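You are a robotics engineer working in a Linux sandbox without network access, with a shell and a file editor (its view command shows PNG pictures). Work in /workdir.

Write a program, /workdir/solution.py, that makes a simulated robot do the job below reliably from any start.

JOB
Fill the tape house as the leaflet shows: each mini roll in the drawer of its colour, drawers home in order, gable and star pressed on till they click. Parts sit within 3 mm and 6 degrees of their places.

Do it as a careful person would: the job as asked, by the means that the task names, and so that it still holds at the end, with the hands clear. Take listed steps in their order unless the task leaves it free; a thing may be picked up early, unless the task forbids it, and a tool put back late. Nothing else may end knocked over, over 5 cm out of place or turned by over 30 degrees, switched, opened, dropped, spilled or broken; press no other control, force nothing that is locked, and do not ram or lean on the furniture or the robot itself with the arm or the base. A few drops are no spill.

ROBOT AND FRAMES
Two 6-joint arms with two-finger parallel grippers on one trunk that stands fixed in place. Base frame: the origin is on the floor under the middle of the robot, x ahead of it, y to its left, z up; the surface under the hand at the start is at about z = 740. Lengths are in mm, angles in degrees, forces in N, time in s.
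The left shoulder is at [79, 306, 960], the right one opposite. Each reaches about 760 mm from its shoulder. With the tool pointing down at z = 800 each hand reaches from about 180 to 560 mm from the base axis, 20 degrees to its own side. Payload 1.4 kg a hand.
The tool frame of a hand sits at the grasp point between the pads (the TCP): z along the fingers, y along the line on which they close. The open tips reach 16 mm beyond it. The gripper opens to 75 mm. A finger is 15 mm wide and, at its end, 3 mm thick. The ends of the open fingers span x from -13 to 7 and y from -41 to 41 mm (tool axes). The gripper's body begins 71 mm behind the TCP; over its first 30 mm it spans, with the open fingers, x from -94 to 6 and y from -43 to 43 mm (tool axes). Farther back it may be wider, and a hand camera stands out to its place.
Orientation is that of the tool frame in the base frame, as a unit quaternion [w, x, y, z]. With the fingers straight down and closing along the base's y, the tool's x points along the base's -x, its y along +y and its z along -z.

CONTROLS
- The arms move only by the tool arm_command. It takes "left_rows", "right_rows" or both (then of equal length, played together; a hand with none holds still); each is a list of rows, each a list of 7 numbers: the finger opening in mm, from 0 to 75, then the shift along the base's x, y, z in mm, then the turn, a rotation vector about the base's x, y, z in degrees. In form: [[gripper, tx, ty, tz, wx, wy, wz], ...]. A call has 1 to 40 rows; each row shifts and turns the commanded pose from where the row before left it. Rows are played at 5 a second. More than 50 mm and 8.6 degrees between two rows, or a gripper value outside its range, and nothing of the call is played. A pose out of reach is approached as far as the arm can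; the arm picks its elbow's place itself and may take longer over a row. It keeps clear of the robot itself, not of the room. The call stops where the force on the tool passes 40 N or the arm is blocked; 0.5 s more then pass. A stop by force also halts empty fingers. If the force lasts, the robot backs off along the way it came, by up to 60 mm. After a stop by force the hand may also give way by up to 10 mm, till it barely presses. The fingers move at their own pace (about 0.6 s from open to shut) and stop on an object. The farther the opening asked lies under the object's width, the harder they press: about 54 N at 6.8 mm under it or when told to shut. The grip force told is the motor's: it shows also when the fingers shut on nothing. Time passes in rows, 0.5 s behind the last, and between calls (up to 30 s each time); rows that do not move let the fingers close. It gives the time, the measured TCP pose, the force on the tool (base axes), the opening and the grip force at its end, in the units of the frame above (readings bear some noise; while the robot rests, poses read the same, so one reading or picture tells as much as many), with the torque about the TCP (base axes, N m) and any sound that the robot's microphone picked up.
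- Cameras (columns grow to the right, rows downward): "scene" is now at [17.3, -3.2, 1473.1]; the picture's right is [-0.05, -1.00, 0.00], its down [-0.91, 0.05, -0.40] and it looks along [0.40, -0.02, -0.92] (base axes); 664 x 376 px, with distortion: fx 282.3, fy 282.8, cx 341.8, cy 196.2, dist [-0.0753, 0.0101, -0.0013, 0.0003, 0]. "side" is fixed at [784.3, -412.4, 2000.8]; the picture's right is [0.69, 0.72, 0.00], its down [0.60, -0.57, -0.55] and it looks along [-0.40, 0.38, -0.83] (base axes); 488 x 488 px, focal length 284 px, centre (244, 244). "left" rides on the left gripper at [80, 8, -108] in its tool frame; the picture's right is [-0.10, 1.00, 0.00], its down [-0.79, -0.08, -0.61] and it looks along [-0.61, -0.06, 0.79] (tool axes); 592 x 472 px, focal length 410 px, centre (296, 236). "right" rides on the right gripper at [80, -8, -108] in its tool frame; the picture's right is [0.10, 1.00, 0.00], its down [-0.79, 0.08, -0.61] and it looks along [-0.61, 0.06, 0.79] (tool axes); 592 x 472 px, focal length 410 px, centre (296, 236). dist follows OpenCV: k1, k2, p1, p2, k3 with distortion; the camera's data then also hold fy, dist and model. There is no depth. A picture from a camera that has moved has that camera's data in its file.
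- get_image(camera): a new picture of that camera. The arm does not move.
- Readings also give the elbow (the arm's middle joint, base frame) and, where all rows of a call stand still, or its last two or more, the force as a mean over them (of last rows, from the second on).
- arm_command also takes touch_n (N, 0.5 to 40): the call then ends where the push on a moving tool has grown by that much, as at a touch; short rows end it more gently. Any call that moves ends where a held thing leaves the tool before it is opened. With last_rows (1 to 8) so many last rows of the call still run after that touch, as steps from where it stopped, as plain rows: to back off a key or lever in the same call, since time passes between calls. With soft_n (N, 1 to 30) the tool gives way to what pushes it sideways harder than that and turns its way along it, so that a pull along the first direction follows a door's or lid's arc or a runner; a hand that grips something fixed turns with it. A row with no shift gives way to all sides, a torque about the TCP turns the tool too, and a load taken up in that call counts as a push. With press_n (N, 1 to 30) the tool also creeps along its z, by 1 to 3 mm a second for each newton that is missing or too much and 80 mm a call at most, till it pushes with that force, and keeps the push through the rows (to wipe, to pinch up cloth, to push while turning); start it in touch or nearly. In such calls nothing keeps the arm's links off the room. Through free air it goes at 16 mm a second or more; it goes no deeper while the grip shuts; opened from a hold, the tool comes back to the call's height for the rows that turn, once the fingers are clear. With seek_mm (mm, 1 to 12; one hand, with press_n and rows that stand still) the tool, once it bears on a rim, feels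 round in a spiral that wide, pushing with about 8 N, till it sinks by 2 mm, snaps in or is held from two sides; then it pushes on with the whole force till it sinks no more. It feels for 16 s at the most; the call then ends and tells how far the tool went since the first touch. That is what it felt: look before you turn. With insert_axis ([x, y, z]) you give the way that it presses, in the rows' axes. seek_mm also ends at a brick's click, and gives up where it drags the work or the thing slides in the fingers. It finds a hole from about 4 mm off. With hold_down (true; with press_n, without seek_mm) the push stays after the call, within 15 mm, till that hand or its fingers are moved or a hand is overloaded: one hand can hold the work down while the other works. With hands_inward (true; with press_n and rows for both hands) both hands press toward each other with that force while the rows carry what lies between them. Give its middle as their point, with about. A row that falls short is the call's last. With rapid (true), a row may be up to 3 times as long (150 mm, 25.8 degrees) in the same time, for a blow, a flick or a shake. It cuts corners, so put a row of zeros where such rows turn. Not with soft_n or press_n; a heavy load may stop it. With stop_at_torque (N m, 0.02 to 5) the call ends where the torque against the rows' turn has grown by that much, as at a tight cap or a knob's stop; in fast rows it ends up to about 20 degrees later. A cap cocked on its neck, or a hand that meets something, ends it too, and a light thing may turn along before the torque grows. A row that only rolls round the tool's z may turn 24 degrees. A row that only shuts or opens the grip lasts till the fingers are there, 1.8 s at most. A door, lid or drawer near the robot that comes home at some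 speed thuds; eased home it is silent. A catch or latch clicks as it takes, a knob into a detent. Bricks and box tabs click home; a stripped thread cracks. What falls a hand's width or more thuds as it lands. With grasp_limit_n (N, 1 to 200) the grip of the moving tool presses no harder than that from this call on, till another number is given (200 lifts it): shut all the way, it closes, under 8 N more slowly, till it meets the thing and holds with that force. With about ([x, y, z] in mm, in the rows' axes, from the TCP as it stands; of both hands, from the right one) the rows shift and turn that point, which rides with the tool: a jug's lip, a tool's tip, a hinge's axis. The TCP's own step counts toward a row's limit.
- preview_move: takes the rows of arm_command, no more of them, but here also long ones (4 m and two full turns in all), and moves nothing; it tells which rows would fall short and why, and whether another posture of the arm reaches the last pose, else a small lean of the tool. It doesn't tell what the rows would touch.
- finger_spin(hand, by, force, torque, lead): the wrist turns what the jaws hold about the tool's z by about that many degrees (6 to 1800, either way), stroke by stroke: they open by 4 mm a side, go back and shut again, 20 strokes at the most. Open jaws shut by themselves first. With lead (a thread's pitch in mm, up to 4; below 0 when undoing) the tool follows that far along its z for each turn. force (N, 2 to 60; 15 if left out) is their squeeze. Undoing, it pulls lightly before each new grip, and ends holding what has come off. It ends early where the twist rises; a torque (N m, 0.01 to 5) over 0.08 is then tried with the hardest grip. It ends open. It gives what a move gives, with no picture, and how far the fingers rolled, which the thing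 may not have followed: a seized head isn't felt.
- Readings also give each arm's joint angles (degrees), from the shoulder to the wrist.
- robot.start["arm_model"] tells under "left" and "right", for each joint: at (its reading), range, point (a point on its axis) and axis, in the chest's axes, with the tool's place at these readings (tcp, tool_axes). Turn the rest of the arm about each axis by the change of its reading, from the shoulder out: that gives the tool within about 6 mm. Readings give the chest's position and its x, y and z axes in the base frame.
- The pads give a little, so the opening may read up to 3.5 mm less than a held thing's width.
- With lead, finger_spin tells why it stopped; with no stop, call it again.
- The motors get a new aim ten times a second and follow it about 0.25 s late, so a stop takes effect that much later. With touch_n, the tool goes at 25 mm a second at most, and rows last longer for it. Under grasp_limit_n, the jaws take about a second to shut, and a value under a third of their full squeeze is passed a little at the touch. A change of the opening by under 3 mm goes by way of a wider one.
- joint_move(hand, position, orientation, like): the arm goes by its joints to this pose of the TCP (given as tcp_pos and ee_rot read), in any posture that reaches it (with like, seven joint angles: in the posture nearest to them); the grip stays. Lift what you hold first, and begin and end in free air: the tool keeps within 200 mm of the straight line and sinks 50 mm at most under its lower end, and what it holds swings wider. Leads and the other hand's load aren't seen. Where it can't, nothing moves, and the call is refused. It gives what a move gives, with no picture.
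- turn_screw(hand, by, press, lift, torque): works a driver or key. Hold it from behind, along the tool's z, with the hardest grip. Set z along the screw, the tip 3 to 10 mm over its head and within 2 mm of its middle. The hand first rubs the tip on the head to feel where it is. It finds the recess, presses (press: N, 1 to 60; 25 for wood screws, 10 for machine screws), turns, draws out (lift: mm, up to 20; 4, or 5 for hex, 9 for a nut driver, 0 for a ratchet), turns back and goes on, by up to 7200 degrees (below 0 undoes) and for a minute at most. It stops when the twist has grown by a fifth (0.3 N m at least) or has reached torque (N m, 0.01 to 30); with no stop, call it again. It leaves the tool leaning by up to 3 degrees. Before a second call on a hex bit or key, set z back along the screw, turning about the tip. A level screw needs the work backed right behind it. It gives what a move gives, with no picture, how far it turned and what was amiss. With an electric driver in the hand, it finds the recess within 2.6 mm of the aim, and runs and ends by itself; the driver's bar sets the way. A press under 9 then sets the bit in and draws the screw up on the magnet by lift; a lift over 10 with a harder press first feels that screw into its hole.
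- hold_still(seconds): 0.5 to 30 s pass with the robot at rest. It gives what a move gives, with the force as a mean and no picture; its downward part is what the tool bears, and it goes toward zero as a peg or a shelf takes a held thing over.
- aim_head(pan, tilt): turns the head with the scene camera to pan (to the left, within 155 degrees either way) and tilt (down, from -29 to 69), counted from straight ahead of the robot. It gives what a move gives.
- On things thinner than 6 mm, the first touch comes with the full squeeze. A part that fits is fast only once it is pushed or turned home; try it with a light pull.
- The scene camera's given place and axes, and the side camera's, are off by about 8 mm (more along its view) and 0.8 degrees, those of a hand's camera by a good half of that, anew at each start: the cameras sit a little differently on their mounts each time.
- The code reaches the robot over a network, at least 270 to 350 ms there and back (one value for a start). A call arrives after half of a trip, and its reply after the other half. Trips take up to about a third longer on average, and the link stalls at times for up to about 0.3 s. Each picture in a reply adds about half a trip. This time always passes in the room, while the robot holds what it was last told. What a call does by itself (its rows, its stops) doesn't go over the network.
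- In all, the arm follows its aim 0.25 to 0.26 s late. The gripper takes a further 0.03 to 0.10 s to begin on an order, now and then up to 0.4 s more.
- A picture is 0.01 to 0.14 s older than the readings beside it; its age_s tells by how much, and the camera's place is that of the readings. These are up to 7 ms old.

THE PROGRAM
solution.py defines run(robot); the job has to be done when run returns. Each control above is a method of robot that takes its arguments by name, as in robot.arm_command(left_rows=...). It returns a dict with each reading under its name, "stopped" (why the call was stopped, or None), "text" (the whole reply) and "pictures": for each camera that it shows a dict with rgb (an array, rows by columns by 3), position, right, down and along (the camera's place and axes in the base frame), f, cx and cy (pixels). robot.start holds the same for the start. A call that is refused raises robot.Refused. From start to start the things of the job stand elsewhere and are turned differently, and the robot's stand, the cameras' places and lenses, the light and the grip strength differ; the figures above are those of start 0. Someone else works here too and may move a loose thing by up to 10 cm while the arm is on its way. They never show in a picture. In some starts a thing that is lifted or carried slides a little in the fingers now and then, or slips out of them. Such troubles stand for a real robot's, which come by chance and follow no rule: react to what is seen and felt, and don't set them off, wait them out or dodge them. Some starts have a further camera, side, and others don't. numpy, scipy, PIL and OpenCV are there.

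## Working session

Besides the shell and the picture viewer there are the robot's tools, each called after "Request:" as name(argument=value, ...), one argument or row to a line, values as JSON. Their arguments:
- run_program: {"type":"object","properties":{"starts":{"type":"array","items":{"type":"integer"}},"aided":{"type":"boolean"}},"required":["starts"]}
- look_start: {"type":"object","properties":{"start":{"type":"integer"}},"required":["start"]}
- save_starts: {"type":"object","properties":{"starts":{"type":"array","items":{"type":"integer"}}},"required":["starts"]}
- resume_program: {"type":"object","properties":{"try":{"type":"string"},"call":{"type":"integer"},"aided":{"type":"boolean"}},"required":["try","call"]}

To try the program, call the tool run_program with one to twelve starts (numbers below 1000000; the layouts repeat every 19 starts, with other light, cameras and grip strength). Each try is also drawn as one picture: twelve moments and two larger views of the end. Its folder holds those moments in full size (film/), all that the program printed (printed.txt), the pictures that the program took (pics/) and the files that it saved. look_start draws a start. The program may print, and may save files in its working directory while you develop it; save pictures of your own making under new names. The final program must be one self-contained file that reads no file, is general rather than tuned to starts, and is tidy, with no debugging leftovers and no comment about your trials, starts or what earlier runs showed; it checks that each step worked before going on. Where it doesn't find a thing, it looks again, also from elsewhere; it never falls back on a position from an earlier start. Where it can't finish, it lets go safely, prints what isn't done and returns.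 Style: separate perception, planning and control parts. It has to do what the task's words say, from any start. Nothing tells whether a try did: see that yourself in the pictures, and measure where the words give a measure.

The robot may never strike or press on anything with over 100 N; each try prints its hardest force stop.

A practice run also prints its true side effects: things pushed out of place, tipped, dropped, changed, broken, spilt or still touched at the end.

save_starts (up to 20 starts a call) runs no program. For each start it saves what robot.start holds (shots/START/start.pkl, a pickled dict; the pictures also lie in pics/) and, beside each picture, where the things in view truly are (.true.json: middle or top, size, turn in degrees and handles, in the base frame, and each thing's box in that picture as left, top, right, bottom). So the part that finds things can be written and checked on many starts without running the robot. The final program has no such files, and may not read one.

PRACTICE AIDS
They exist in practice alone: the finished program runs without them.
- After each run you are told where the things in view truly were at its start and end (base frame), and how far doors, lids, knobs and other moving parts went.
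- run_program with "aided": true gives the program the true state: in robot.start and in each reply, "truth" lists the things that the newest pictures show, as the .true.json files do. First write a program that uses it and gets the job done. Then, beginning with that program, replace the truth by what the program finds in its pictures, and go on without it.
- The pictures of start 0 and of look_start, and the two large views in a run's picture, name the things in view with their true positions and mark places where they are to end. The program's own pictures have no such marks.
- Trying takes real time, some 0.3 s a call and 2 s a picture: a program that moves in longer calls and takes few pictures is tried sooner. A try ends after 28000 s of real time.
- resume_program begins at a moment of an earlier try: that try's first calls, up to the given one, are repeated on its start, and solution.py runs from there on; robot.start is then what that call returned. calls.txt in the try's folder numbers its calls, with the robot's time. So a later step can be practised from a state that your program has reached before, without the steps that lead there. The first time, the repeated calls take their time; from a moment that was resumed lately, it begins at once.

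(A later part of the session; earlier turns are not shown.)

```bash
cd /workdir/dev; cat r1.py; cat > r11.py <<'E'
# r11.py run i a b: true roll offset in its drawer's frame by call
from r1 import *
S=series(sys.argv[1]);i=int(sys.argv[2])
for x in S:
    if int(sys.argv[3])<=x[0]<=int(sys.argv[4]):
        print(x[0],{k[0]:np.round(v,1).tolist() for k,v in x[3].items() if k[1]==i})
E
python3 r11.py ../runs/032_start146 4 470 560 | cut -c1-200
```

```text
# r1.py run: true offsets of drawers in the house and rolls in drawers over time
from m2 import *
import sys,re
def series(run):
    L=logs(run);out=[]
    for k,(n,kw,d) in enumerate(L):
        T=d.get('truth')
        if not T or n!='get_image': continue
        T=T if isinstance(T,list) else sum(T.values(),[])
        H=[t for t in T if t['name']=='plywood house']
        if not H: continue
        P=lambda t:upright(*t['centre'][:2],t['centre'][2],t['yaw']+90.)
        h=P(H[0])@shift(-41.7,0,-47);row={}
        for t in T:
            if t['name'] in('little drawer','mini roll'):
                p=(inverse(h)@P(t))[:3,3]
                for i,c in enumerate(COLOURS):
                    o=p-CUBBIES[c][:3,3]-((-6,0,13.5) if t['name'][0]=='l' else (0,0,12))
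                    if abs(o[1])<8 and abs(o[2])<5 and abs(o[0])<25: row[t['name'][0],i]=o[:2]
        out.append((k,H[0]['centre'][:2],H[0]['yaw'],row))
    return out
if __name__=='__main__':
    run=sys.argv[1];S=series(run);ev={}
    for l in open(run+'/notes.txt'):
        m=re.match(r'\[(\d+) \d+\] (stow|slide|run|push_home|mount|inspect|!!)(.{0,14})',l)
        if m: ev.setdefault(int(m[1]),[]).append((m[2]+m[3]).strip())
    marks=sorted(ev)+[10**6]
    for a,b in zip(marks,marks[1:]):
        s=[x for x in S if a<x[0]<=b]
        if not s: continue
        r={}
        for x in s[-2:]: r.update(x[3])
        print(a,ev[a][-1][:18].ljust(18),s[-1][1],s[-1][2],'D',*['%.0f'%r['l',i][0] if ('l',i) in r else '.' for i in range(8)],'R',*['%.0f,%.0f'%tuple(r['m',i]-r.get(('l',i),0)) if ('m',i) in r else '.' for i in range(8)])
470 {}
473 {}
475 {}
477 {}
479 {}
482 {}
484 {}
486 {}
488 {}
490 {}
492 {}
494 {}
496 {}
498 {}
500 {}
504 {}
508 {'l': [-0.8, -0.6], 'm': [-3.9, 1.5]}
510 {'l': [-0.8, -0.6], 'm': [-3.9, 1.5]}
512 {'l': [-0.8, -0.6], 'm': [-3.9, 1.5]}
515 {'l': [-0.8, -0.6], 'm': [-3.9, 1.5]}
517 {'l': [-0.8, -0.6], 'm': [-3.9, 1.5]}
521 {'l': [-0.8, -0.6], 'm': [-3.9, 1.5]}
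524 {'l': [-0.8, -0.6], 'm': [-3.9, 1.5]}
526 {'l': [-0.8, -0.6], 'm': [-3.9, 1.5]}
529 {'l': [-0.8, -0.6], 'm': [-3.9, 1.5]}
531 {'l': [-0.8, -0.6], 'm': [-3.9, 1.5]}
533 {'l': [-0.8, -0.6], 'm': [-3.9, 1.5]}
535 {'l': [-0.8, -0.6], 'm': [-3.9, 1.5]}
538 {'l': [-0.8, -0.6], 'm': [-3.9, 1.5]}
541 {'l': [-0.8, -0.6], 'm': [-3.9, 1.5]}
543 {'l': [-0.8, -0.6], 'm': [-3.9, 1.5]}
545 {'l': [-0.8, -0.6], 'm': [-3.9, 1.5]}
548 {'l': [-0.8, -0.6], 'm': [-3.9, 1.5]}
550 {'l': [-0.8, -0.6], 'm': [-3.9, 1.5]}
552 {'l': [-0.8, -0.6], 'm': [-3.9, 1.5]}
556 {'l': [-0.8, -0.6], 'm': [-3.9, 1.5]}
558 {'l': [-0.8, -0.6], 'm': [-3.9, 1.5]}
560 {'l': [-0.8, -0.6], 'm': [-3.9, 1.5]}
```

```bash
cd /workdir/dev; cat > r12.py <<'E'
# r12.py run a b: true roll offset in the frame of the drawer it is in (any place), by call; drawer nearest to a TCP only
from m2 import *
import sys
L=logs(sys.argv[1])
for k in range(int(sys.argv[2]),int(sys.argv[3])+1):
    n,kw,d=L[k];T=d.get('truth')
    if n=='arm_command':
        side='left' if 'left_rows' in kw else 'right';R=np.array(kw[side+'_rows'])
        print(k,'   cmd',len(R),R[:,1:].sum(0).round(1),'g',R[-1,0],'w',d[side+'_gripper_width'],'F',d[side+'_grip_force'],d.get('heard',''));tcp=np.array(d[side+'_tcp_pos']);continue
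    if not T: continue
    T=T if isinstance(T,list) else sum(T.values(),[])
    D=min((t for t in T if t['name']=='little drawer'),key=lambda t:np.linalg.norm(np.array(t['centre'])-tcp),default=None)
    if not D: continue
    P=upright(*D['centre'],D['yaw']+90.)
    o=[(inverse(P)@pose(np.array(t['centre'])))[:3,3]-(6,0,0) for t in T if t['name']=='mini roll' and np.linalg.norm(np.array(t['centre'])-D['centre'])<25]
    print(k,D['centre'],D['yaw'],np.round(o,1))
E
python3 r12.py ../runs/032_start146 469 508 | cut -c1-170
```

```text
469    cmd 3 [ 0.  -4.5  0.6  1.5 -0.1 -1. ] g 0.0 w 33.4 F 26.1 
470 [387.0, -295.0, 753.0] 174.0 [[-0.   0.6 22. ]]
471    cmd 1 [0. 0. 0. 0. 0. 0.] g 50.0 w 50.4 F 0.0 
472    cmd 3 [ 5.7 -0.5 18.6 -0.1 -1.3  0. ] g 50.0 w 50.4 F 0.2 
473 [387.0, -295.0, 753.0] 174.0 [[-0.   0.6 -2. ]]
474    cmd 23 [  -3.4   30.5   -3.8   -9.3   -1.9 -123.3] g 68.0 w 68.6 F 0.1 
475 [387.0, -295.0, 753.0] 174.0 [[-0.   0.6 -2. ]]
476    cmd 5 [ -3.1  -5.6 -32.4   0.4   1.   -0.1] g 68.0 w 68.6 F 0.1 
477 [387.0, -295.0, 753.0] 174.0 [[-0.   0.6 -2. ]]
478    cmd 3 [ 4.1  2.7  2.4 -2.9 -2.3  0.3] g 68.0 w 68.6 F 0.0 
479 [387.0, -295.0, 753.0] 174.0 [[-0.   0.6 -2. ]]
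480    cmd 1 [0. 0. 0. 0. 0. 0.] g 0.0 w 47.7 F 24.9 
481    cmd 3 [ 6.1  1.6 20.7  0.4 -1.6 -0. ] g 0.0 w 47.5 F 25.5 
482 [388.0, -296.0, 766.0] 173.0 [[-1.   0.6 -2. ]]
483    cmd 22 [ -9.3 351.6 -18.1  -8.7  -5.2 100.7] g 0.0 w 47.3 F 23.0 
484 [390.0, 84.0, 764.0] -85.0 [[ 0.2  1.5 -1. ]]
485    cmd 7 [-4.8  2.8 12.3  1.1 -5.2  0.3] g 0.0 w 47.3 F 23.5 
486 [389.0, 85.0, 766.0] -85.0 [[-0.8  1.6  0. ]]
487    cmd 5 [ 14.4  -3.7 -11.1  -1.3   1.5  -0.4] g 0.0 w 47.3 F 23.3 
488 [401.0, 86.0, 768.0] -85.0 [[0.1 0.5 0. ]]
489    cmd 3 [-1.5  8.   5.1  0.8 -2.1  0.1] g 0.0 w 47.3 F 23.3 
490 [405.0, 89.0, 773.0] -85.0 [[0.2 1.5 0. ]]
491    cmd 3 [-2.4 -3.5 -2.1 -1.1  0.6  0. ] g 0.0 w 47.3 F 23.3 
492 [404.0, 87.0, 770.0] -85.0 [[-0.9  0.6  1. ]]
493    cmd 4 [12.7 -3.2 -1.   0.3  1.5 -0.3] g 0.0 w 47.3 F 23.3 
494 [411.0, 88.0, 771.0] -85.0 [[0.2 1.5 0. ]]
495    cmd 5 [-1.6 -9.3 -7.8  0.   0.1  0. ] g 0.0 w 47.3 F 23.3 
496 [411.0, 84.0, 769.0] -85.0 [[0.2 1.5 1. ]]
497    cmd 34 [15.   7.6 13.6  0.2  8.9 -6.5] g 0.0 w 47.3 F 23.3 
498 [424.0, 87.0, 775.0] -90.0 [[ 0.  1. -1.]]
499    cmd 17 [10.7  2.4  4.9  0.1  4.9 -3.1] g 0.0 w 47.3 F 23.4 
500 [436.0, 88.0, 777.0] -93.0 [[-0.1  1.3 -1. ]]
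501    cmd 1 [0. 0. 0. 0. 0. 0.] g 60.0 w 59.5 F 0.0 
502    cmd 11 [-29.5   8.6   9.1   0.4 -13.3   1.3] g 60.0 w 59.5 F 0.0 
503    cmd 1 [0. 0. 0. 0. 0. 0.] g 26.0 w 26.6 F 0.0 
504 [436.0, 88.0, 777.0] -93.0 [[-0.1  1.3 -2. ]]
505    cmd 11 [ 46.4  -9.3 -15.8  -2.3   2.1   0.3] g 26.0 w 26.6 F 0.5 
506    cmd 3 [-19.1   8.6  16.5   1.9  -1.9  -0.1] g 26.0 w 26.3 F 0.0 
507    cmd 11 [-25.6 -27.4  18.9  -4.8  34.2  18.8] g 70.0 w 70.1 F 0.0 
508 [459.0, 34.0, 808.0] -93.0 [[ 0.9  1.4 -1. ]]
```

```bash
cd /workdir/dev; cat > r13.py <<'E'
# r13.py NNN...: roll shift in its drawer by stage (before pick, at approach, before push, after push)
from m2 import *
import sys,re,glob,pickle
rows=[]
for pat in sys.argv[1:]:
  for run in sorted(glob.glob('../runs/%s_start*'%pat)):
    L=logs(run);N=open(run+'/notes.txt').read().split('\n')
    def truth(k):
        T=L[k][2].get('truth') if L[k][0]=='get_image' else None
        return None if not T else T if isinstance(T,list) else sum(T.values(),[])
    def off(k,spot):
        T=truth(k)
        if not T: return None
        D=min((t for t in T if t['name']=='little drawer'),key=lambda t:np.linalg.norm(np.array(t['centre'])-spot(T)),default=None) if spot(T) is not None else None
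        if not D or np.linalg.norm(np.array(D['centre'])-spot(T))>22: return None
        P=upright(*D['centre'],D['yaw']+90.)
        o=[(inverse(P)@pose(np.array(t['centre'])))[:2,3]-(6,0) for t in T if t['name']=='mini roll' and np.linalg.norm(np.array(t['centre'])-D['centre'])<16]
        return o[0] if o else None
    def house(T):
        H=[t for t in T if t['name']=='plywood house']
        return upright(*H[0]['centre'],H[0]['yaw']+90.)@shift(-41.7,0,-47) if H else None
    for j,l in enumerate(N):
        m=re.match(r'\[(\d+) \d+\] push_home (\w+) house (\w+) drawer',l)
        if not m: continue
        k=int(m[1]);c=m[3]
        at=lambda out:(lambda T:None if house(T) is None else carry(house(T)@CUBBIES[c],(-6-out,0,13)))
        pics=[i for i in range(k,min(len(L),k+60)) if L[i][0]=='get_image']
        if len(pics)<2: continue
        before=[o for i in (k-1,pics[0]) if (o:=off(i,at(22))) is not None]
        after=[o for i in pics[1:] if (o:=off(i,at(0))) is not None]
        if not before or not after: continue
        h0,h1=house(truth(pics[0])),house(truth(pics[1]))
        if h0 is None or h1 is None: continue
        hm=(inverse(h0@CUBBIES[c])@h1@CUBBIES[c])[:2,3]
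        rows.append((run[8:],k,m[2][0],COLOURS.index(c),np.mean(before,0),np.mean(after,0),hm,len(after)))
pickle.dump(rows,open('r13.pkl','wb'))
B=np.array([r[4] for r in rows]);A=np.array([r[5] for r in rows]);H=np.array([r[6] for r in rows]);I=np.array([r[3] for r in rows])
print(len(rows),'before',B.mean(0).round(2),B.std(0).round(2),'after',A.mean(0).round(2),A.std(0).round(2),'shift',(A-B).mean(0).round(2),(A-B).std(0).round(2),'house',H.mean(0).round(2),H.std(0).round(2))
for i in range(8): print(i,(I==i).sum(),B[I==i].mean(0).round(1),(A-B)[I==i].mean(0).round(1),(A-B)[I==i].std(0).round(1),H[I==i].mean(0).round(1))
for r in rows:
    if np.linalg.norm(r[5]-r[4])>1.7 or np.linalg.norm(r[5])>2.4: print(*r[:4],r[4].round(1),r[5].round(1),r[6].round(1),r[7])
print(np.corrcoef((A-B)[:,0],H[:,0])[0,1])
E
timeout 570 python3 r13.py 027 028 030 032
```

```text
292 before [ 1.51 -0.05] [0.87 1.02] after [-0.05  0.02] [1.   1.03] shift [-1.56  0.08] [0.68 0.62] house [1.53 0.01] [1.45 0.4 ]
0 46 [ 1.4 -0.1] [-1.4 -0. ] [0.7 0.6] [3.1 0.3]
1 38 [1.6 0.2] [-1.3  0. ] [0.7 0.7] [1.6 0.1]
2 39 [ 1.4 -0.4] [-1.7  0.2] [0.6 0.5] [ 1. -0.]
3 41 [ 1.9 -0.1] [-1.8 -0.1] [0.7 0.6] [ 1.3 -0.1]
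4 41 [1.6 0. ] [-1.6  0.1] [0.7 0.5] [ 2.  -0.1]
5 40 [ 1.3 -0.3] [-1.6  0.3] [0.7 0.7] [ 1.2 -0. ]
6 40 [1.4 0.1] [-1.5  0.1] [0.6 0.6] [ 0.5 -0. ]
7 7 [1.5 1.2] [-1.9 -0.2] [0.2 0.6] [ 0.3 -0.2]
027_start101 306 l 2 [ 2.  -0.4] [-0.   0.1] [1. 0.] 23
027_start101 355 l 3 [3.  1.1] [1. 0.] [-0.  0.] 23
027_start101 575 l 6 [1.5 0.3] [-0.   1.1] [1. 0.] 23
027_start102 183 l 0 [3.  1.7] [1.9 2.3] [ 3.4 -0.7] 23
027_start102 466 r 4 [ 4.  -0.8] [ 2.  -0.7] [-0. -0.] 22
027_start102 578 r 6 [ 1.6 -1.6] [-1.  -0.8] [0. 0.] 24
027_start103 454 l 3 [2.  1.1] [0. 0.] [ 1. -1.] 23
027_start104 330 r 1 [1.9 1.4] [-1.1  2.3] [1.  0.1] 22
027_start104 415 r 2 [ 2.1 -0.4] [-0.2  0.3] [-0.  0.] 23
027_start104 467 l 3 [ 2.5 -0.6] [1.  0.4] [1.  0.1] 23
027_start104 531 l 4 [1.  0.5] [-0.9  0.1] [3.4 0.4] 22
027_start104 594 r 5 [ 1.5 -0.7] [-0.   0.1] [-0.  1.] 22
027_start104 659 l 6 [0.5 1.1] [-1.   0.1] [-0.  0.] 23
027_start105 163 l 0 [ 1.  -0.6] [-1.   0.3] [2.4 0.3] 23
027_start105 431 r 4 [ 1.  -0.6] [-2.   0.2] [3.4 0.4] 23
027_start107 210 r 0 [ 0.5 -0.8] [-2.  -0.8] [2.4 0.3] 21
027_start107 286 l 1 [1.9 1.8] [-0.   1.2] [3.5 0.4] 22
027_start107 344 l 2 [ 1.5 -0.9] [-1.   0.2] [-0.  0.] 22
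027_start107 553 l 5 [ 0.5 -0.9] [-1.   0.1] [1. 0.] 23
027_start107 737 l 7 [2.  1.1] [-0.   1.1] [-0.  0.] 9
027_start108 330 r 1 [ 3.6 -1.5] [ 2.  -0.6] [ 0. -0.] 22
027_start108 453 l 3 [ 1.  -0.6] [-1.  -0.7] [0. 0.] 23
027_start108 541 r 4 [ 3.1 -1.7] [ 1.  -0.6] [1.  0.1] 23
027_start109 173 r 0 [1.  0.2] [-1.  -0.9] [-0.  1.] 20
027_start110 333 l 0 [2.  0.4] [-0.   0.4] [ 3.5 -0.6] 22
027_start110 548 l 3 [3. 1.] [-0.   0.4] [1.  0.1] 23
027_start110 618 l 4 [ 1.7 -1.2] [ 0.  -1.8] [ 3.5 -0.5] 22
027_start110 684 l 5 [1.5 0.1] [-0.   1.2] [ 1.5 -0.7] 22
027_start97 249 r 0 [ 3.5 -1.8] [ 2.  -0.7] [4.8 0.6] 22
027_start97 310 l 1 [1.  0.1] [-1.   1.2] [-0.  0.] 23
027_start97 376 l 2 [ 1.1 -1.8] [-1.  -0.8] [-0.  0.] 25
027_start97 576 r 4 [0.5 1.1] [-1.   0.1] [1.4 0.3] 23
027_start98 160 l 0 [ 1.  -0.1] [-1.  -1.1] [ 2. -0.] 23
027_start98 350 l 3 [ 1.  -1.1] [-1.  -1.1] [-0.  0.] 22
027_start98 470 l 5 [ 2. -1.] [ 0. -1.] [ 1. -0.] 22
028_start103 431 r 2 [2.  0.3] [-0.   0.2] [1. 0.] 23
028_start103 542 r 4 [2.  1.3] [-0.   1.2] [1.4 0.3] 23
028_start110 491 r 3 [ 3.1 -1.4] [ 0.1 -0.7] [ 3.4 -0.2] 23
028_start110 550 l 4 [ 1.6 -1.3] [-0.  -0.9] [3.4 0.4] 22
028_start110 644 l 5 [ 2.5 -0.7] [ 0.  -0.7] [1.5 0.3] 23
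028_start110 708 l 6 [2.  0.4] [0.1 0.2] [ 1.5 -0.2] 21
028_start112 276 l 0 [0.5 0.1] [-1.   1.2] [4.4 0.3] 24
028_start112 386 l 1 [-0.5  0.3] [-2.1  1.2] [2.5 0.4] 2
028_start112 493 l 3 [2.  0.4] [-0.   1.2] [ 2.4 -0.2] 23
028_start112 668 l 5 [0.9 1.4] [-1.2  3.3] [ 7.  -0.1] 21
028_start112 799 l 7 [1.9 1.6] [-0.2  2.4] [ 1.4 -0.3] 9
028_start113 216 r 1 [3.  0.2] [0.  1.1] [1. 0.] 24
028_start113 567 r 6 [3.  1.2] [1.  1.1] [1. 0.] 24
028_start114 205 l 0 [0.5 1.2] [-2.   0.2] [4.4 0.4] 22
028_start114 325 r 2 [1.  0.5] [-1.   0.9] [ 1.5 -0.3] 23
028_start114 419 l 3 [ 4.  -0.2] [ 3.  -1.2] [ 1. -0.] 22
028_start114 495 r 4 [2.  0.7] [0.  0.9] [ 1. -0.] 23
028_start114 561 r 5 [ 1.  -0.1] [-1.   0.9] [ 0. -0.] 23
028_start115 228 l 0 [2.  0.1] [-0.   0.2] [3.4 0.3] 23
028_start115 292 l 1 [ 1.1 -1.1] [-0.9 -1.8] [ 1. -1.] 22
028_start115 342 r 2 [2.  1.3] [0.  1.1] [2.  0.1] 22
028_start115 390 l 3 [4.  1.3] [1.  1.1] [1. 0.] 23
028_start115 595 r 6 [1.  1.1] [-1.9  0.1] [1. 0.] 23
028_start122 258 r 0 [2.  1.1] [-0.   1.2] [3.4 0.3] 23
028_start122 519 r 4 [ 1. -2.] [-1. -1.] [1. 0.] 23
028_start122 583 r 5 [ 0.  -0.9] [-3. -1.] [-0. -0.] 22
028_start122 664 l 6 [1.  0.1] [-1.  1.] [-0.  0.] 22
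028_start128 328 l 2 [0.9 1.4] [-1.   2.3] [1.  0.1] 22
028_start128 456 l 4 [3.  0.5] [0.9 1.1] [3.4 0.4] 22
028_start128 528 l 5 [ 0.6 -1.8] [-0.9 -2.8] [2.5 0.3] 23
028_start128 592 l 6 [0.5 1.1] [-1.   0.1] [ 1.5 -0.3] 23
028_start129 306 l 0 [2.  0.3] [ 0.  -0.7] [1. 0.] 23
028_start129 428 l 2 [ 1.  -0.8] [-1.  -0.7] [-0.  0.] 23
028_start129 766 l 7 [2.  1.1] [-0.   0.1] [-0.  0.] 22
028_start130 219 l 0 [3.  1.5] [1.  1.1] [4.4 0.3] 24
030_start109 351 l 3 [3.  0.2] [1.  0.1] [ 2.4 -0.3] 21
030_start109 582 l 6 [-0.5  0.2] [-2.   1.1] [1. 0.] 23
030_start111 174 r 0 [ 3.5 -1. ] [ 1. -1.] [2.4 0.3] 21
030_start111 289 l 2 [2. 1.] [0. 1.] [1. 0.] 23
030_start111 509 l 5 [ 0.5 -0.4] [-1.9 -1. ] [1. 0.] 22
030_start111 596 l 6 [1.5 1. ] [0. 2.] [1. 0.] 23
030_start131 328 l 1 [1.  1.2] [0.9 2.2] [ 2.5 -0.7] 23
030_start131 557 l 5 [ 2.  -0.6] [ 0.  -0.7] [ 2.  -0.9] 22
030_start132 200 r 1 [ 0.5 -1. ] [-1.  0.] [-0. -0.] 24
030_start132 473 l 5 [3.  1.3] [0.9 2.2] [1. 0.] 23
030_start133 174 r 0 [1.5 1.2] [-1.   1.2] [3.4 0.3] 24
030_start133 432 l 4 [1.5 1.1] [-1.   0.3] [ 2.4 -0.7] 23
030_start133 490 l 5 [1.  0.2] [-2.8  1.1] [11.   0.1] 20
030_start134 241 l 0 [0.5 0.2] [-1.  -0.8] [3.4 0.3] 23
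030_start134 308 r 1 [ 1.  -0.8] [-1.   0.2] [1. 0.] 24
030_start134 365 r 2 [1.  0.2] [-2.   0.1] [2.  0.1] 22
030_start134 415 l 3 [2.  0.1] [-0.9 -0.8] [-0.  0.] 23
030_start134 541 l 5 [ 0.5 -0.7] [-1.   0.3] [ 0.1 -1. ] 22
030_start135 227 r 0 [3.  1.2] [1.  1.2] [3.4 1.3] 22
030_start135 294 l 1 [1.4 2.3] [0.9 2.2] [ 2.  -0.9] 23
030_start135 358 l 2 [1.  0.2] [-1.   0.2] [-0.  0.] 24
030_start135 424 l 3 [1.  0.2] [-1.   0.2] [-0.  0.] 24
030_start135 485 r 4 [ 2.  -0.2] [-1.  -0.8] [2.  0.1] 23
030_start136 215 r 1 [3.  0.2] [1.  0.1] [1.5 0.3] 23
030_start136 289 r 2 [ 1. -1.] [-0.9 -1. ] [ 2.5 -0.3] 23
030_start136 409 l 4 [2. 0.] [-1.   0.1] [3.4 0.3] 1
030_start137 323 l 2 [0. 0.] [-1.9  0. ] [-0.  0.] 22
030_start137 368 l 3 [ 1.5 -0.1] [-1.  0.] [1. 0.] 22
030_start137 414 r 4 [1.5 0.5] [-1.  1.] [-0.  0.] 22
030_start137 512 l 5 [ 1.  -1.6] [-1. -1.] [ 1. -0.] 22
030_start137 593 l 6 [2. 1.] [0. 0.] [-0.  0.] 23
030_start138 188 r 0 [1. 1.] [-1.   1.1] [2.4 0.3] 23
030_start138 254 r 1 [1. 0.] [-1.   0.1] [1. 0.] 23
030_start138 416 l 3 [ 2.  -0.9] [ 0.1 -1. ] [1. 0.] 23
030_start138 464 r 4 [ 2.5 -0.9] [0. 0.] [-0.  0.] 23
030_start138 529 l 5 [ 1.  -0.9] [-1. -1.] [-0. -0.] 23
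030_start138 589 l 6 [ 2. -2.] [-1. -2.] [-0.  0.] 23
030_start139 341 l 2 [2. 1.] [0. 1.] [1. 0.] 25
030_start139 403 l 3 [ 3. -3.] [ 1. -3.] [1. 0.] 23
030_start139 577 l 5 [ 1.  -0.1] [-1.  0.] [1.5 0.3] 23
030_start139 643 l 6 [0.  0.9] [-2.  1.] [-0.  0.] 23
032_start140 312 l 1 [2.5 1.1] [1.  0.2] [ 2.  -0.9] 22
032_start140 419 r 3 [ 2.1 -1.7] [-1.   0.2] [1. 0.] 23
032_start140 527 l 5 [2.  0.4] [-0.   0.2] [1. 0.] 23
032_start141 206 r 0 [1.  0.1] [-1.  -0.8] [3.4 0.3] 25
032_start142 247 l 0 [1.  0.4] [-0.9  0.4] [3.4 0.4] 23
032_start142 374 l 2 [ 1. -0.] [-1.2 -0.4] [0. 0.] 23
032_start142 425 l 3 [ 1.1 -1. ] [-0.9 -0.6] [-0.  0.] 21
032_start142 554 l 4 [2.4 1.6] [0.2 1.2] [1.  0.1] 22
032_start143 165 l 0 [ 1. -1.] [-0.9 -0.8] [2.4 0.3] 23
032_start143 227 l 1 [1.5 0.3] [-1.   0.2] [ 2.  -0.9] 23
032_start143 372 l 2 [ 2.6 -1.6] [ 1.  -0.8] [-0.  0.] 24
032_start143 438 l 3 [ 3.  -0.7] [ 1.  -0.8] [1. 0.] 23
032_start144 185 r 0 [2.  0.1] [-0.   0.2] [4.4 1.3] 22
032_start144 332 r 2 [ 2.  -0.6] [ 0.  -0.8] [ 1.5 -0.2] 22
032_start144 383 r 3 [ 1.  -0.8] [-2.  -0.9] [2.  0.1] 23
032_start144 515 r 5 [1.  0.2] [-1.   1.1] [-0. -0.] 21
032_start144 612 l 6 [2.  1.3] [0.  2.1] [-0.  0.] 23
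032_start145 175 l 0 [ 2.1 -1.6] [ 0.1 -1.7] [ 3.4 -0.6] 23
032_start145 297 l 2 [1.  0.5] [-1.   0.3] [-0.  0.] 23
032_start145 419 l 4 [1.5 0.5] [-1.   0.4] [ 2.5 -0.6] 1
032_start145 627 l 7 [1.  0.6] [-1.   0.8] [-0.  0.] 25
032_start146 387 l 2 [ 3.  -0.4] [ 1.  -0.6] [1.  0.1] 23
032_start146 443 l 3 [1.  0.4] [-1.   0.3] [-0.  0.] 24
032_start146 501 r 4 [-0.1  1.3] [-3.1  2.2] [1.  0.1] 22
032_start146 587 r 5 [4.  0.5] [2.  0.4] [-0. -0.] 22
032_start147 344 l 2 [2.  0.6] [-0.3  0.4] [ 2.1 -0.9] 22
032_start148 278 r 0 [0.5 0.2] [-2.  -0.9] [4.4 1.3] 24
032_start148 405 l 2 [ 2.  -0.7] [ 0.  -0.8] [0. 0.] 24
032_start148 469 l 3 [2.  0.3] [-0.   0.2] [1. 0.] 23
032_start148 535 l 4 [ 0.5 -0.8] [-1.   0.3] [ 2.4 -0.7] 24
032_start148 663 l 6 [ 1.5 -0.6] [-0.   0.2] [ 1.5 -0.2] 2
032_start148 742 l 7 [1.4 2.3] [-0.   1.2] [ 1. -1.] 5
032_start149 452 l 3 [ 3.  -1.2] [ 0.9 -2.1] [ 4.4 -0.3] 22
032_start149 645 l 6 [3. 0.] [ 1.  -0.1] [ 1. -0.] 23
032_start150 309 l 1 [0.5 1.1] [-1.  -0.7] [2.5 0.4] 23
032_start150 373 l 2 [ 1.  -0.3] [-0.8 -0.8] [2.  0.1] 23
032_start150 418 l 3 [ 1.  -0.6] [-1.  -0.8] [-0.  0.] 23
032_start150 573 l 5 [2.9 1.5] [0.9 2.4] [ 0.1 -1. ] 23
032_start150 661 l 6 [0.5 0.3] [-1.  -0.7] [0. 0.] 22
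032_start151 260 r 1 [2.  1.1] [-0.   1.1] [1. 1.] 23
032_start151 381 l 3 [1.  2.1] [-1.   1.2] [ 1. -1.] 23
032_start151 558 l 6 [2.  1.1] [-0.   1.1] [-0.  0.] 23
032_start151 632 l 7 [-0.   1.1] [-2.   1.1] [0. 0.] 28
0.025558390207624185
```

```bash
cd /workdir/dev; cat > r14.py <<'E'
import pickle,re,numpy as np
rows=pickle.load(open('r13.pkl','rb'));C=("red","white","green","yellow","blue","orange","purple","pink");out=[]
for run,k,side,i,b,a,h,n in rows:
    N=open('../runs/'+run+'/notes.txt').read().split('\n')
    j=next(j for j,l in enumerate(N) if l.startswith('[%d '%k) and 'push_home' in l)
    p=max(q for q in range(j) if re.search(r'pick \w+ %s drawer Grasp\(w48 tilt33'%C[i],N[q]))
    s=max(q for q in range(p) if 'drop_in' in N[q])
    def seen(lo,hi):
        return [(np.array(m[3].split(),float)[:2],float(m[1]),float(m[2])) for q in range(lo,hi) for m in [re.search(r'%s roll ([\d.]+)/([\d.]+) m0 \[([^\]]*)\]'%C[i],N[q])] if m]
    off=[np.array(re.search(r'off_aim \[(.*)\]',N[q])[1].split(),float) for q in range(s,p) if 'off_aim' in N[q]]
    if not off: continue
    later=seen(p,j);nc=sum('] centre' in N[q] for q in range(s,p))
    out.append((run,k,side,i,off[-1],len(later),later[-1][0] if later else None,b,a,nc,sum('feel (5.0, 1.0, 4.5' in N[q] for q in range(p,j))))
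E=np.array([o[4] for o in out]);A=np.array([o[8] for o in out]);B=np.array([o[7] for o in out]);S=np.array([o[2]=='l' for o in out])
print(len(out),'est',E.mean(0).round(2),E.std(0).round(2),'after-est',(A-E).mean(0).round(2),(A-E).std(0).round(2),'before-est',(B-E).mean(0).round(2),(B-E).std(0).round(2))
for nm,m in(('left',S),('right',~S),('upper',np.array([o[3]<4 for o in out])),('lower',np.array([o[3]>3 for o in out])),('centred',np.array([o[9]>0 for o in out]))): print(nm,m.sum(),(A-E)[m].mean(0).round(2),(A-E)[m].std(0).round(2),'E',E[m].mean(0).round(2),E[m].std(0).round(2))
print('seen later',np.mean([o[5]>0 for o in out]),'centrings',np.bincount([o[9] for o in out]))
print([np.polyfit(E[:,k],A[:,k],1).round(2) for k in (0,1)])
for o in out:
    if np.linalg.norm(o[8])>2.7: print(*o[:4],'est',o[4],o[5],o[6],'bef',o[7].round(1),'aft',o[8].round(1),o[9:])
pickle.dump(out,open('r14.pkl','wb'))
E
python3 r14.py
```

```text
292 est [-0.11  0.01] [0.61 0.67] after-est [0.07 0.01] [0.73 0.75] before-est [ 1.63 -0.07] [0.52 0.75]
left 204 [ 0.14 -0.03] [0.7  0.79] E [-0.18  0.06] [0.59 0.66]
right 88 [-0.11  0.11] [0.76 0.65] E [ 0.03 -0.1 ] [0.62 0.7 ]
upper 164 [ 0.17 -0.09] [0.72 0.75] E [-0.12  0.02] [0.62 0.64]
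lower 128 [-0.07  0.14] [0.72 0.74] E [-0.1  0. ] [0.58 0.72]
centred 56 [ 0.39 -0.02] [0.66 0.76] E [0.06 0.21] [0.72 0.96]
seen later 0.0 centrings [236  31  13   9   3]
[array([1.14, 0.08]), array([1.05, 0.01])]
027_start102 183 l 0 est [0.2 1.3] 0 None bef [3.  1.7] aft [1.9 2.3] (2, 1)
028_start112 668 l 5 est [0.4 1.2] 0 None bef [0.9 1.4] aft [-1.2  3.3] (0, 1)
028_start114 419 l 3 est [ 1.6 -0.6] 0 None bef [ 4.  -0.2] aft [ 3.  -1.2] (3, 1)
028_start122 583 r 5 est [-0.9 -0.8] 0 None bef [ 0.  -0.9] aft [-3. -1.] (0, 1)
028_start128 528 l 5 est [-0.8 -0.8] 0 None bef [ 0.6 -1.8] aft [-0.9 -2.8] (0, 1)
030_start133 490 l 5 est [0.1 0.8] 0 None bef [1.  0.2] aft [-2.8  1.1] (0, 1)
030_start139 403 l 3 est [ 0.3 -1.8] 0 None bef [ 3. -3.] aft [ 1. -3.] (2, 1)
032_start146 501 r 4 est [-1.3  0.4] 0 None bef [-0.1  1.3] aft [-3.1  2.2] (0, 1)
```

```bash
cd /workdir/dev; cat > r15.py <<'E'
# stages of the true roll offset: at estimate, after lift, at approach, after nose-in, after lodge, before push
from m2 import *
import pickle,re
out=pickle.load(open('r14.pkl','rb'));C=COLOURS;res=[];cur=None
for o in out:
    run,k,side,i=o[:4]
    if run!=cur: L=logs('../runs/'+run);N=open('../runs/'+run+'/notes.txt').read().split('\n');cur=run
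    j=next(j for j,l in enumerate(N) if l.startswith('[%d '%k) and 'push_home' in l)
    p=max(q for q in range(j) if re.search(r'pick \w+ %s drawer Grasp\(w48 tilt33'%C[i],N[q]))
    call=lambda q:int(N[q][1:].split()[0])
    nm='left' if side=='l' else 'right'
    def off(c):
        while L[c][0]!='get_image': c-=1
        tcp=next(np.array(L[q][2][nm+'_tcp_pos']) for q in range(c,0,-1) if L[q][0]=='arm_command')
        T=L[c][2]['truth'];T=T if isinstance(T,list) else sum(T.values(),[])
        D=min((t for t in T if t['name']=='little drawer'),key=lambda t:np.linalg.norm(np.array(t['centre'])-tcp))
        P=upright(*D['centre'],D['yaw']+90.)
        r=[(inverse(P)@pose(np.array(t['centre'])))[:2,3]-(6,0) for t in T if t['name']=='mini roll' and np.linalg.norm(np.array(t['centre'])-D['centre'])<16]
        return r[0] if r else np.full(2,np.nan)
    cl=next(q for q in range(p,j) if '] clasp' in N[q]);ap=next(q for q in range(p,j) if '] approach' in N[q]);rn=next(q for q in range(p,j) if '] run' in N[q])
    fe=[q for q in range(p,j) if 'feel' in N[q]]
    res.append([o[4]+(1.5,0),off(call(cl)),off(call(ap)),off(call(rn)),off(call(fe[0])),off(call(fe[-3])),off(call(fe[-2])),off(call(fe[-1])),o[7],o[8]+(1.5,0)])
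R=np.array(res);S=np.array([o[2]=='l' for o in out])
for k,nm in enumerate('est clasp lifted approach nosed lodged glide1 glide2 before after'.split()):
    d=R[:,k]-R[:,0];print(nm.ljust(9),np.isfinite(d[:,0]).sum(),'L',np.nanmean(d[S],0).round(2),'R',np.nanmean(d[~S],0).round(2),'std',np.nanstd(d,0).round(2))
E
python3 r15.py; for a in "028_start112 668" "030_start133 490"; do set -- $a; python3 r10.py ../runs/$1 $2 $(($2+7)) | cut -c1-150; grep "^\[\($(($2+2))\|$(($2+3))\|$(($2+4))\|$(($2+5))\|$(($2+7))\) " ../runs/$1/notes.txt | head -6| cut -c1-150; done
```

```text
est       292 L [0. 0.] R [0. 0.] std [0. 0.]
clasp     292 L [ 0.24 -0.  ] R [ 0.2  -0.03] std [0.56 0.53]
lifted    292 L [ 0.12 -0.06] R [ 0.06 -0.08] std [0.54 0.74]
approach  292 L [ 0.24 -0.06] R [0.3  0.01] std [0.56 0.72]
nosed     292 L [ 0.28 -0.03] R [ 0.22 -0.09] std [0.55 0.77]
lodged    292 L [ 0.22 -0.03] R [ 0.33 -0.1 ] std [0.56 0.72]
glide1    292 L [ 0.21 -0.06] R [ 0.27 -0.07] std [0.55 0.73]
glide2    291 L [ 0.16 -0.05] R [ 0.12 -0.12] std [0.58 0.76]
before    292 L [ 0.13 -0.06] R [ 0.12 -0.09] std [0.52 0.75]
after     292 L [ 0.14 -0.03] R [-0.11  0.11] std [0.73 0.75]
668 l n=1 g=60 d=[0. 0. 0. 0. 0. 0.] tcp=[428.7, 55.8, 785.4] J=[ 35.1  34.6 108.6   9.6 102.2  32.3] w=59.9 left joints allow a turn about the tool's
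669 l n=22 g=60 d=[-42.1   1.1  -7.1   1.6 -21.2  -0.6] tcp=[394.1, 55.0, 777.5] J=[ 44.5  29.9 133.9 -27.5 118.7  31.7] w=59.9 left joints allow a tu
670 l n=1 g=26 d=[0. 0. 0. 0. 0. 0.] tcp=[393.5, 55.4, 777.3] J=[ 44.7  29.9 134.  -27.5 119.1  31.5] w=25.7 left joints allow a turn about the tool's
672 l n=12 g=26 d=[54.3 -2.1  2.3 -0.3  0.   0.2] tcp=[444.8, 53.8, 780.4] J=[ 39.4  34.5 124.  -24.  115.6  27.5] w=25.7 left joints allow a turn abo
673 l n=4 g=26 d=[-19.3  -4.5  10.7  -1.4  -1.5   0.3] tcp=[426.6, 52.0, 782.4] J=[ 41.3  32.4 127.7 -25.4 116.7  29. ] w=25.7 left joints allow a tur
674 l n=14 g=70 d=[-22.4  26.8  21.5   8.1  31.  -20.8] tcp=[403.9, 76.8, 811.6] J=[ 32.2  30.  106.8  22.1  90.8  11. ] w=70.0 left joints allow a tu
[671 1166]    see house 0.60/0.61 m0
[672 1170]    str err [-0.6  0.7  0.7  0.4  0.2  0.1] w25.7 
[673 1171]    str err [ 0.4 -0.2  2.2  0.   0.   0. ] w25.7 
[675 1175]    see house 0.70/0.43 m0 orange drawer 0.67/0.36 m0 [-0.9 -0.5  0.1  0.   0.1  0.3]
[675 1175] stow purple
[675 1175] carry_out purple drawer Move(left c46 w60 tilt15 tw0@2 -> [354.  31.] yaw-4 [])
490 l n=1 g=60 d=[0. 0. 0. 0. 0. 0.] tcp=[415.7, 43.0, 781.8] J=[ 38.7  35.7 107.2  12.1 105.8  33.7] w=59.6 left joints allow a turn about the tool's
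491 l n=20 g=60 d=[-37.8   1.5  -6.5   1.3 -21.3  -0.2] tcp=[385.9, 44.8, 776.6] J=[ 48.   30.9 130.4 -21.2 123.3  33.9] w=59.6 left joints allow a tu
492 l n=1 g=26 d=[0. 0. 0. 0. 0. 0.] tcp=[385.1, 44.4, 776.6] J=[ 48.1  30.9 130.8 -21.8 123.4  33.9] w=26.1 left joints allow a turn about the tool's
494 l n=11 g=26 d=[51.6 -3.6 -0.8 -0.9  0.3  0.2] tcp=[431.4, 42.1, 773.8] J=[ 42.9  35.9 122.2 -20.5 119.9  29.7] w=26.1 left joints allow a turn abo
495 l n=4 g=26 d=[-19.   -4.4  11.   -1.4  -1.6   0.3] tcp=[414.9, 39.6, 776.1] J=[ 45.   34.  125.6 -22.1 121.3  31.3] w=26.1 left joints allow a tur
496 l n=13 g=70 d=[-23.3  26.5  22.9   7.9  32.3 -20. ] tcp=[391.6, 62.9, 806.7] J=[ 35.7  31.5 105.3  24.2  94.   14. ] w=70.2 left joints allow a tu
[493 919]    see house 0.54/0.64 m0
[494 923]    str err [-2.8  0.7 -1.2  0.1  0.1  0.1] w26.1 
[495 925]    str err [-0.4 -1.1  0.5 -0.4 -0.4  0.1] w26.1 
[497 928]    see house 0.65/0.33 m0 orange drawer 0.46/0.51 m0 [-6.6 -0.4 -0.  -0.   0.1  0.7]
```

```bash
cd /workdir/dev; python3 r10.py ../runs/032_start149 72 86 | cut -c1-135;  python3 r10.py ../runs/032_start149 721 725 | cut -c1-135; grep -h "str err" ../runs/032_*/notes.txt ../runs/030_*/notes.txt | python3 -c "
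import sys,re,numpy as np
E=np.array([re.search(r'err \[(.*)\]',l)[1].split()[:3] for l in sys.stdin],float);n=np.linalg.norm(E,axis=1);print(len(E),[(t,(n>t).sum()) for t in (8,12,16,25)])"; grep -n "str err" ../runs/032_*/notes.txt ../runs/030_*/notes.txt | python3 -c "
import sys,re,numpy as np
for l in sys.stdin:
    e=np.array(re.search(r'err \[(.*)\]',l)[1].split()[:3],float)
    if np.linalg.norm(e)>14: print(l.strip()[8:])"
```

```text
72 l n=18 g=75 d=[ 130.8 -191.6   70.8  -15.3    6.3   28.4] tcp=[516.6, 27.3, 869.3] J=[ 30.5  61.5  36.1  70.4  76.2 -58.8] w=74.8 le
74 l n=7 g=75 d=[-1.2 -9.7  0.1 -0.2  0.1  0.2] tcp=[518.6, 19.0, 859.1] J=[ 31.1  65.8  29.9  72.5  76.2 -58.1] w=74.8 left joints all
76 l n=10 g=75 d=[ 7.1  3.3  2.  -0.  -0.4 -0.2] tcp=[520.9, 20.8, 835.3] J=[ 30.8  69.3  28.5  72.   76.1 -58.4] w=74.8 left joints al
78 l n=12 g=75 d=[ 5.6  1.3 27.2 -0.5 -2.5  0.3] tcp=[522.3, 23.1, 812.3] J=[ 30.8  71.8  28.5  70.5  76.9 -58.7] w=74.8 left joints al
79 l n=7 g=75 d=[  5.2   1.7  50.3 -17.   -2.1  -0.9] tcp=[525.8, 25.6, 867.4] J=[ 25.8  54.   52.9  54.9  61.9 -60.1] w=74.8 left join
82 l n=8 g=75 d=[-9.2 -4.7 19.  -0.1 -2.9 -0.9] tcp=[516.1, 21.5, 888.5] J=[ 26.9  48.6  58.4  52.6  62.6 -60.3] w=74.8 left joints all
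84 l n=5 g=75 d=[  0.3   6.3 -25.7   0.3   2.5   0.6] tcp=[518.9, 25.1, 878.9] J=[ 26.3  49.4  59.2  51.4  62.2 -60.3] w=74.8 left join
86 l n=3 g=75 d=[-2.9 -3.4 -4.6  0.9 -0.1 -0.5] tcp=[516.7, 23.6, 873.9] J=[ 26.6  49.5  59.9  50.9  62.5 -60.4] w=74.8 left joints all
721 l n=8 g=75 d=[ 3.8  0.6  2.2  0.4  0.3 -0.9] tcp=[621.4, 411.3, 862.1] J=[ -5.6  65.1  34.2  61.8 122.4  64.5] w=74.8 left joints a
723 l n=7 g=75 d=[  2.3  -1.9 -44.4  -0.7  -0.1  -0.4] tcp=[617.2, 411.5, 802.1] J=[ -5.7  67.4  42.9  52.6 122.3  63.9] w=74.8 left jo
725 l n=5 g=75 d=[ 3.4  0.1 24.5  0.  -2.9  0.8] tcp=[619.6, 411.5, 821.9] J=[ -5.7  64.5  44.4  52.2 122.3  64.2] w=74.8 left joints a
4640 [(8, np.int64(19)), (12, np.int64(7)), (16, np.int64(5)), (25, np.int64(2))]
032_start143/notes.txt:83:[97 184]    str err [  3.3  14.7 -14.5   0.6   0.8  -0.1] w74.9
032_start149/notes.txt:73:[76 151]    str err [ -3.5   2.  -32.    1.2   1.9   0. ] w74.8
032_start149/notes.txt:79:[82 162]    str err [-1.  -2.5 17.2 -0.4 -1.1 -0.3] w74.8
032_start149/notes.txt:774:[723 1301]    str err [ -6.8  -0.6 -18.8  -0.2   2.2  -0.3] w74.8
030_start111/notes.txt:478:[457 800]    str err [-2.5 -2.  14.5 -0.   0.3 -0.3] w47.0
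030_start130/notes.txt:154:[162 266]    str err [28.9 -5.8 32.3 -0.8 -7.5  1.6] w47.3
```

```bash
cd /workdir/dev; cat > r16.py <<'E'
# r16.py run side a b: integrated commanded position against the measured one
from m2 import *
L=logs(sys.argv[1]);s=sys.argv[2];c=None
for k,(n,kw,d) in enumerate(L):
    if k==0: c=np.array(d[s+'_tcp_pos']);continue
    if n!='arm_command' or s+'_rows' not in kw: continue
    R=np.array(kw[s+'_rows']);c=c+R[:,1:4].sum(0)
    if int(sys.argv[3])<=k<=int(sys.argv[4]):
        print(k,len(R),'t',d['t'],'cmd',c.round(1),'meas-cmd',(d[s+'_tcp_pos']-c).round(1),np.delete(d[s+'_joint angles'],2),d[s+'_joint angles'][2],d[s+'_ft_force'],[l[:200] for l in d['text'].split('\n') if not l.startswith(('left_','right_','chest','head','t:')) and 'allow a turn' not in l])
    if d['stopped']: c=np.array(d[s+'_tcp_pos'])
E
python3 r16.py ../runs/032_start149 left 55 90;python3 r16.py ../runs/032_start149 left 715 730
```

```text
59 21 t 123.4 cmd [432.3 122.4 782.4] meas-cmd [0.  1.1 2.9] [ 31.   38.3  99.4  37.9  88.7 -88.3] 0.0 [-4.9, 2.5, 1.8] []
61 4 t 125.7 cmd [427.7 126.  757.7] meas-cmd [ 3.4 -1.9  6. ] [ 31.2  40.9 101.   33.8  89.1 -88.7] 0.0 [0.1, 0.7, 2.1] []
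63 1 t 128.6 cmd [427.7 126.  757.7] meas-cmd [ 3.  -0.9  4.1] [ 31.2  41.1 101.3  33.4  89.5 -88.9] 0.0 [-0.6, 1.1, 0.5] []
64 3 t 130.0 cmd [434.2 122.1 782.8] meas-cmd [ -3.3   2.2 -10. ] [ 31.4  39.7 100.6  35.4  89.6 -88.9] 0.0 [-0.4, 0.4, -2.3] []
66 6 t 132.9 cmd [383.4 220.2 778.8] meas-cmd [-1.6  0.4 -4.2] [ 20.9  25.7 124.6  26.2  88.9 -98.6] 0.0 [2.9, -1.9, -0.7] []
68 5 t 135.4 cmd [379.1 222.1 756.8] meas-cmd [ 3.  -1.2  4.7] [ 20.7  28.  125.1  23.6  88.7 -98.8] 0.0 [0.1, -0.2, 2.8] []
69 1 t 136.7 cmd [379.1 222.1 756.8] meas-cmd [ 3.4 -1.5  3.6] [ 20.7  28.1 125.3  23.   88.7 -98.7] 0.0 [0.0, -0.8, 2.2] []
70 4 t 138.4 cmd [386.5 219.3 789.2] meas-cmd [-3.4  1.4 -7. ] [ 20.6  24.5 124.1  27.8  88.6 -98.8] 0.0 [0.4, 0.0, -1.7] []
72 18 t 144.6 cmd [517.3  27.7 859.9] meas-cmd [-0.7 -0.4  9.4] [ 30.5  61.5  36.1  70.4  76.2 -58.8] 0.0 [-10.6, 5.5, -1.0] []
74 7 t 147.7 cmd [516.1  18.1 860. ] meas-cmd [ 2.5  0.9 -0.9] [ 31.1  65.8  29.9  72.5  76.2 -58.1] 0.0 [4.6, -2.5, 0.8] []
76 10 t 151.3 cmd [523.2  21.4 862. ] meas-cmd [ -2.3  -0.6 -26.7] [ 30.8  69.3  28.5  72.   76.1 -58.4] 0.0 [-16.9, 9.2, -6.9] []
78 12 t 153.9 cmd [528.8  22.7 889.2] meas-cmd [ -6.5   0.4 -76.9] [ 30.8  71.8  28.5  70.5  76.9 -58.7] 0.0 [4.8, -2.3, -1.9] ['stops so far: 1, the hardest at 40 N', 'stopped in row 5 (left hand): the force on the tool passed its limit at 40 N (the readings are from after the stop); the commanded pose is now the measured one']
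79 7 t 157.2 cmd [527.5  24.8 862.6] meas-cmd [-1.7  0.8  4.8] [ 25.8  54.   52.9  54.9  61.9 -60.1] 0.0 [6.9, -3.3, 0.5] ['stops so far: 1, the hardest at 40 N']
82 8 t 162.0 cmd [518.3  20.2 881.6] meas-cmd [-2.2  1.3  6.9] [ 26.9  48.6  58.4  52.6  62.6 -60.3] 0.0 [5.5, -1.9, -0.8] ['stops so far: 1, the hardest at 40 N']
84 5 t 164.7 cmd [518.6  26.5 855.9] meas-cmd [ 0.3 -1.4 23. ] [ 26.3  49.4  59.2  51.4  62.2 -60.3] 0.0 [-1.5, 0.4, -0.1] ['stops so far: 1, the hardest at 40 N']
86 3 t 167.1 cmd [515.7  23.1 851.3] meas-cmd [ 1.   0.5 22.6] [ 26.6  49.5  59.9  50.9  62.5 -60.4] 0.0 [-5.6, 2.5, -0.1] ['stops so far: 1, the hardest at 40 N']
88 6 t 170.1 cmd [513.1  21.5 818.9] meas-cmd [ 2.3  0.5 24.2] [ 26.7  51.4  63.6  45.8  62.2 -60.2] 0.0 [-1.5, 0.8, 0.7] ['stops so far: 1, the hardest at 40 N']
89 1 t 171.8 cmd [513.1  21.5 818.9] meas-cmd [ 2.5  0.5 22.5] [ 26.7  51.4  63.9  45.2  62.2 -59.9] 0.0 [0.6, 0.1, 1.5] ['stops so far: 1, the hardest at 40 N']
90 7 t 174.1 cmd [477.5   9.4 835.6] meas-cmd [7.6 3.8 9.3] [ 29.6  43.   78.7  35.2  64.3 -55.9] 0.0 [6.2, -0.5, -1.7] ['stops so far: 1, the hardest at 40 N']
715 11 t 1283.8 cmd [455.5 -65.3 767.1] meas-cmd [-7.8 -3.2 22.7] [ 51.9  47.   95.7  -3.4 127.3  39.9] 0.0 [-3.9, 3.3, 1.5] ['stops so far: 1, the hardest at 40 N']
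716 4 t 1285.5 cmd [435.1 -72.9 782.2] meas-cmd [-2.9  2.8  8.6] [ 53.7  45.5  98.5  -4.2 128.6  41.8] 0.0 [2.6, -3.7, -1.3] ['stops so far: 1, the hardest at 40 N']
717 12 t 1288.8 cmd [416.8 -47.3 795.2] meas-cmd [-2.  -0.9 21.7] [44.9 44.5 81.1 31.4 97.6 25. ] 0.0 [-3.3, 2.7, -0.1] ['stops so far: 1, the hardest at 40 N']
719 17 t 1294.8 cmd [616.3 414.  836.5] meas-cmd [-2.1 -4.  18.9] [ -5.6  62.7  40.   59.1 122.2  64.7] 0.0 [-12.5, -1.4, -1.1] ['stops so far: 1, the hardest at 40 N']
721 8 t 1297.9 cmd [620.1 414.5 838.7] meas-cmd [ 1.3 -3.2 23.4] [ -5.6  65.1  34.2  61.8 122.4  64.5] 0.0 [-7.7, 0.0, -1.5] ['stops so far: 1, the hardest at 40 N']
723 7 t 1300.8 cmd [622.4 412.6 794.3] meas-cmd [-5.2 -1.1  7.8] [ -5.7  67.4  42.9  52.6 122.3  63.9] 0.0 [6.3, 0.5, -0.5] ['stops so far: 1, the hardest at 40 N']
725 5 t 1303.3 cmd [625.8 412.7 818.8] meas-cmd [-6.2 -1.2  3.1] [ -5.7  64.5  44.4  52.2 122.3  64.2] 0.0 [5.4, -0.2, -1.0] ['stops so far: 1, the hardest at 40 N']
727 1 t 1306.7 cmd [625.8 412.7 818.8] meas-cmd [-5.4 -1.4  8.9] [ -5.7  63.2  45.9  51.2 122.2  64.4] 0.0 [12.1, 0.2, -1.0] ['stops so far: 1, the hardest at 40 N']
728 7 t 1309.0 cmd [588.6 413.5 817.5] meas-cmd [ 1.1 -2.1 11.4] [ -5.9  52.8  65.6  41.2 122.7  64. ] 0.0 [4.9, 1.0, -0.8] ['stops so far: 1, the hardest at 40 N']
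729 1 t 1310.3 cmd [588.6 413.5 817.5] meas-cmd [-0.7 -2.2 11.1] [ -5.9  52.3  66.6  40.6 122.7  64. ] 0.0 [-0.2, 0.0, -0.3] ['stops so far: 1, the hardest at 40 N']
730 13 t 1313.8 cmd [543.8 355.7 812.5] meas-cmd [ 0.9  6.3 11.7] [  0.1  50.7  69.1  56.4 126.2  92.8] 0.0 [2.5, 2.0, -0.1] ['stops so far: 1, the hardest at 40 N']
```

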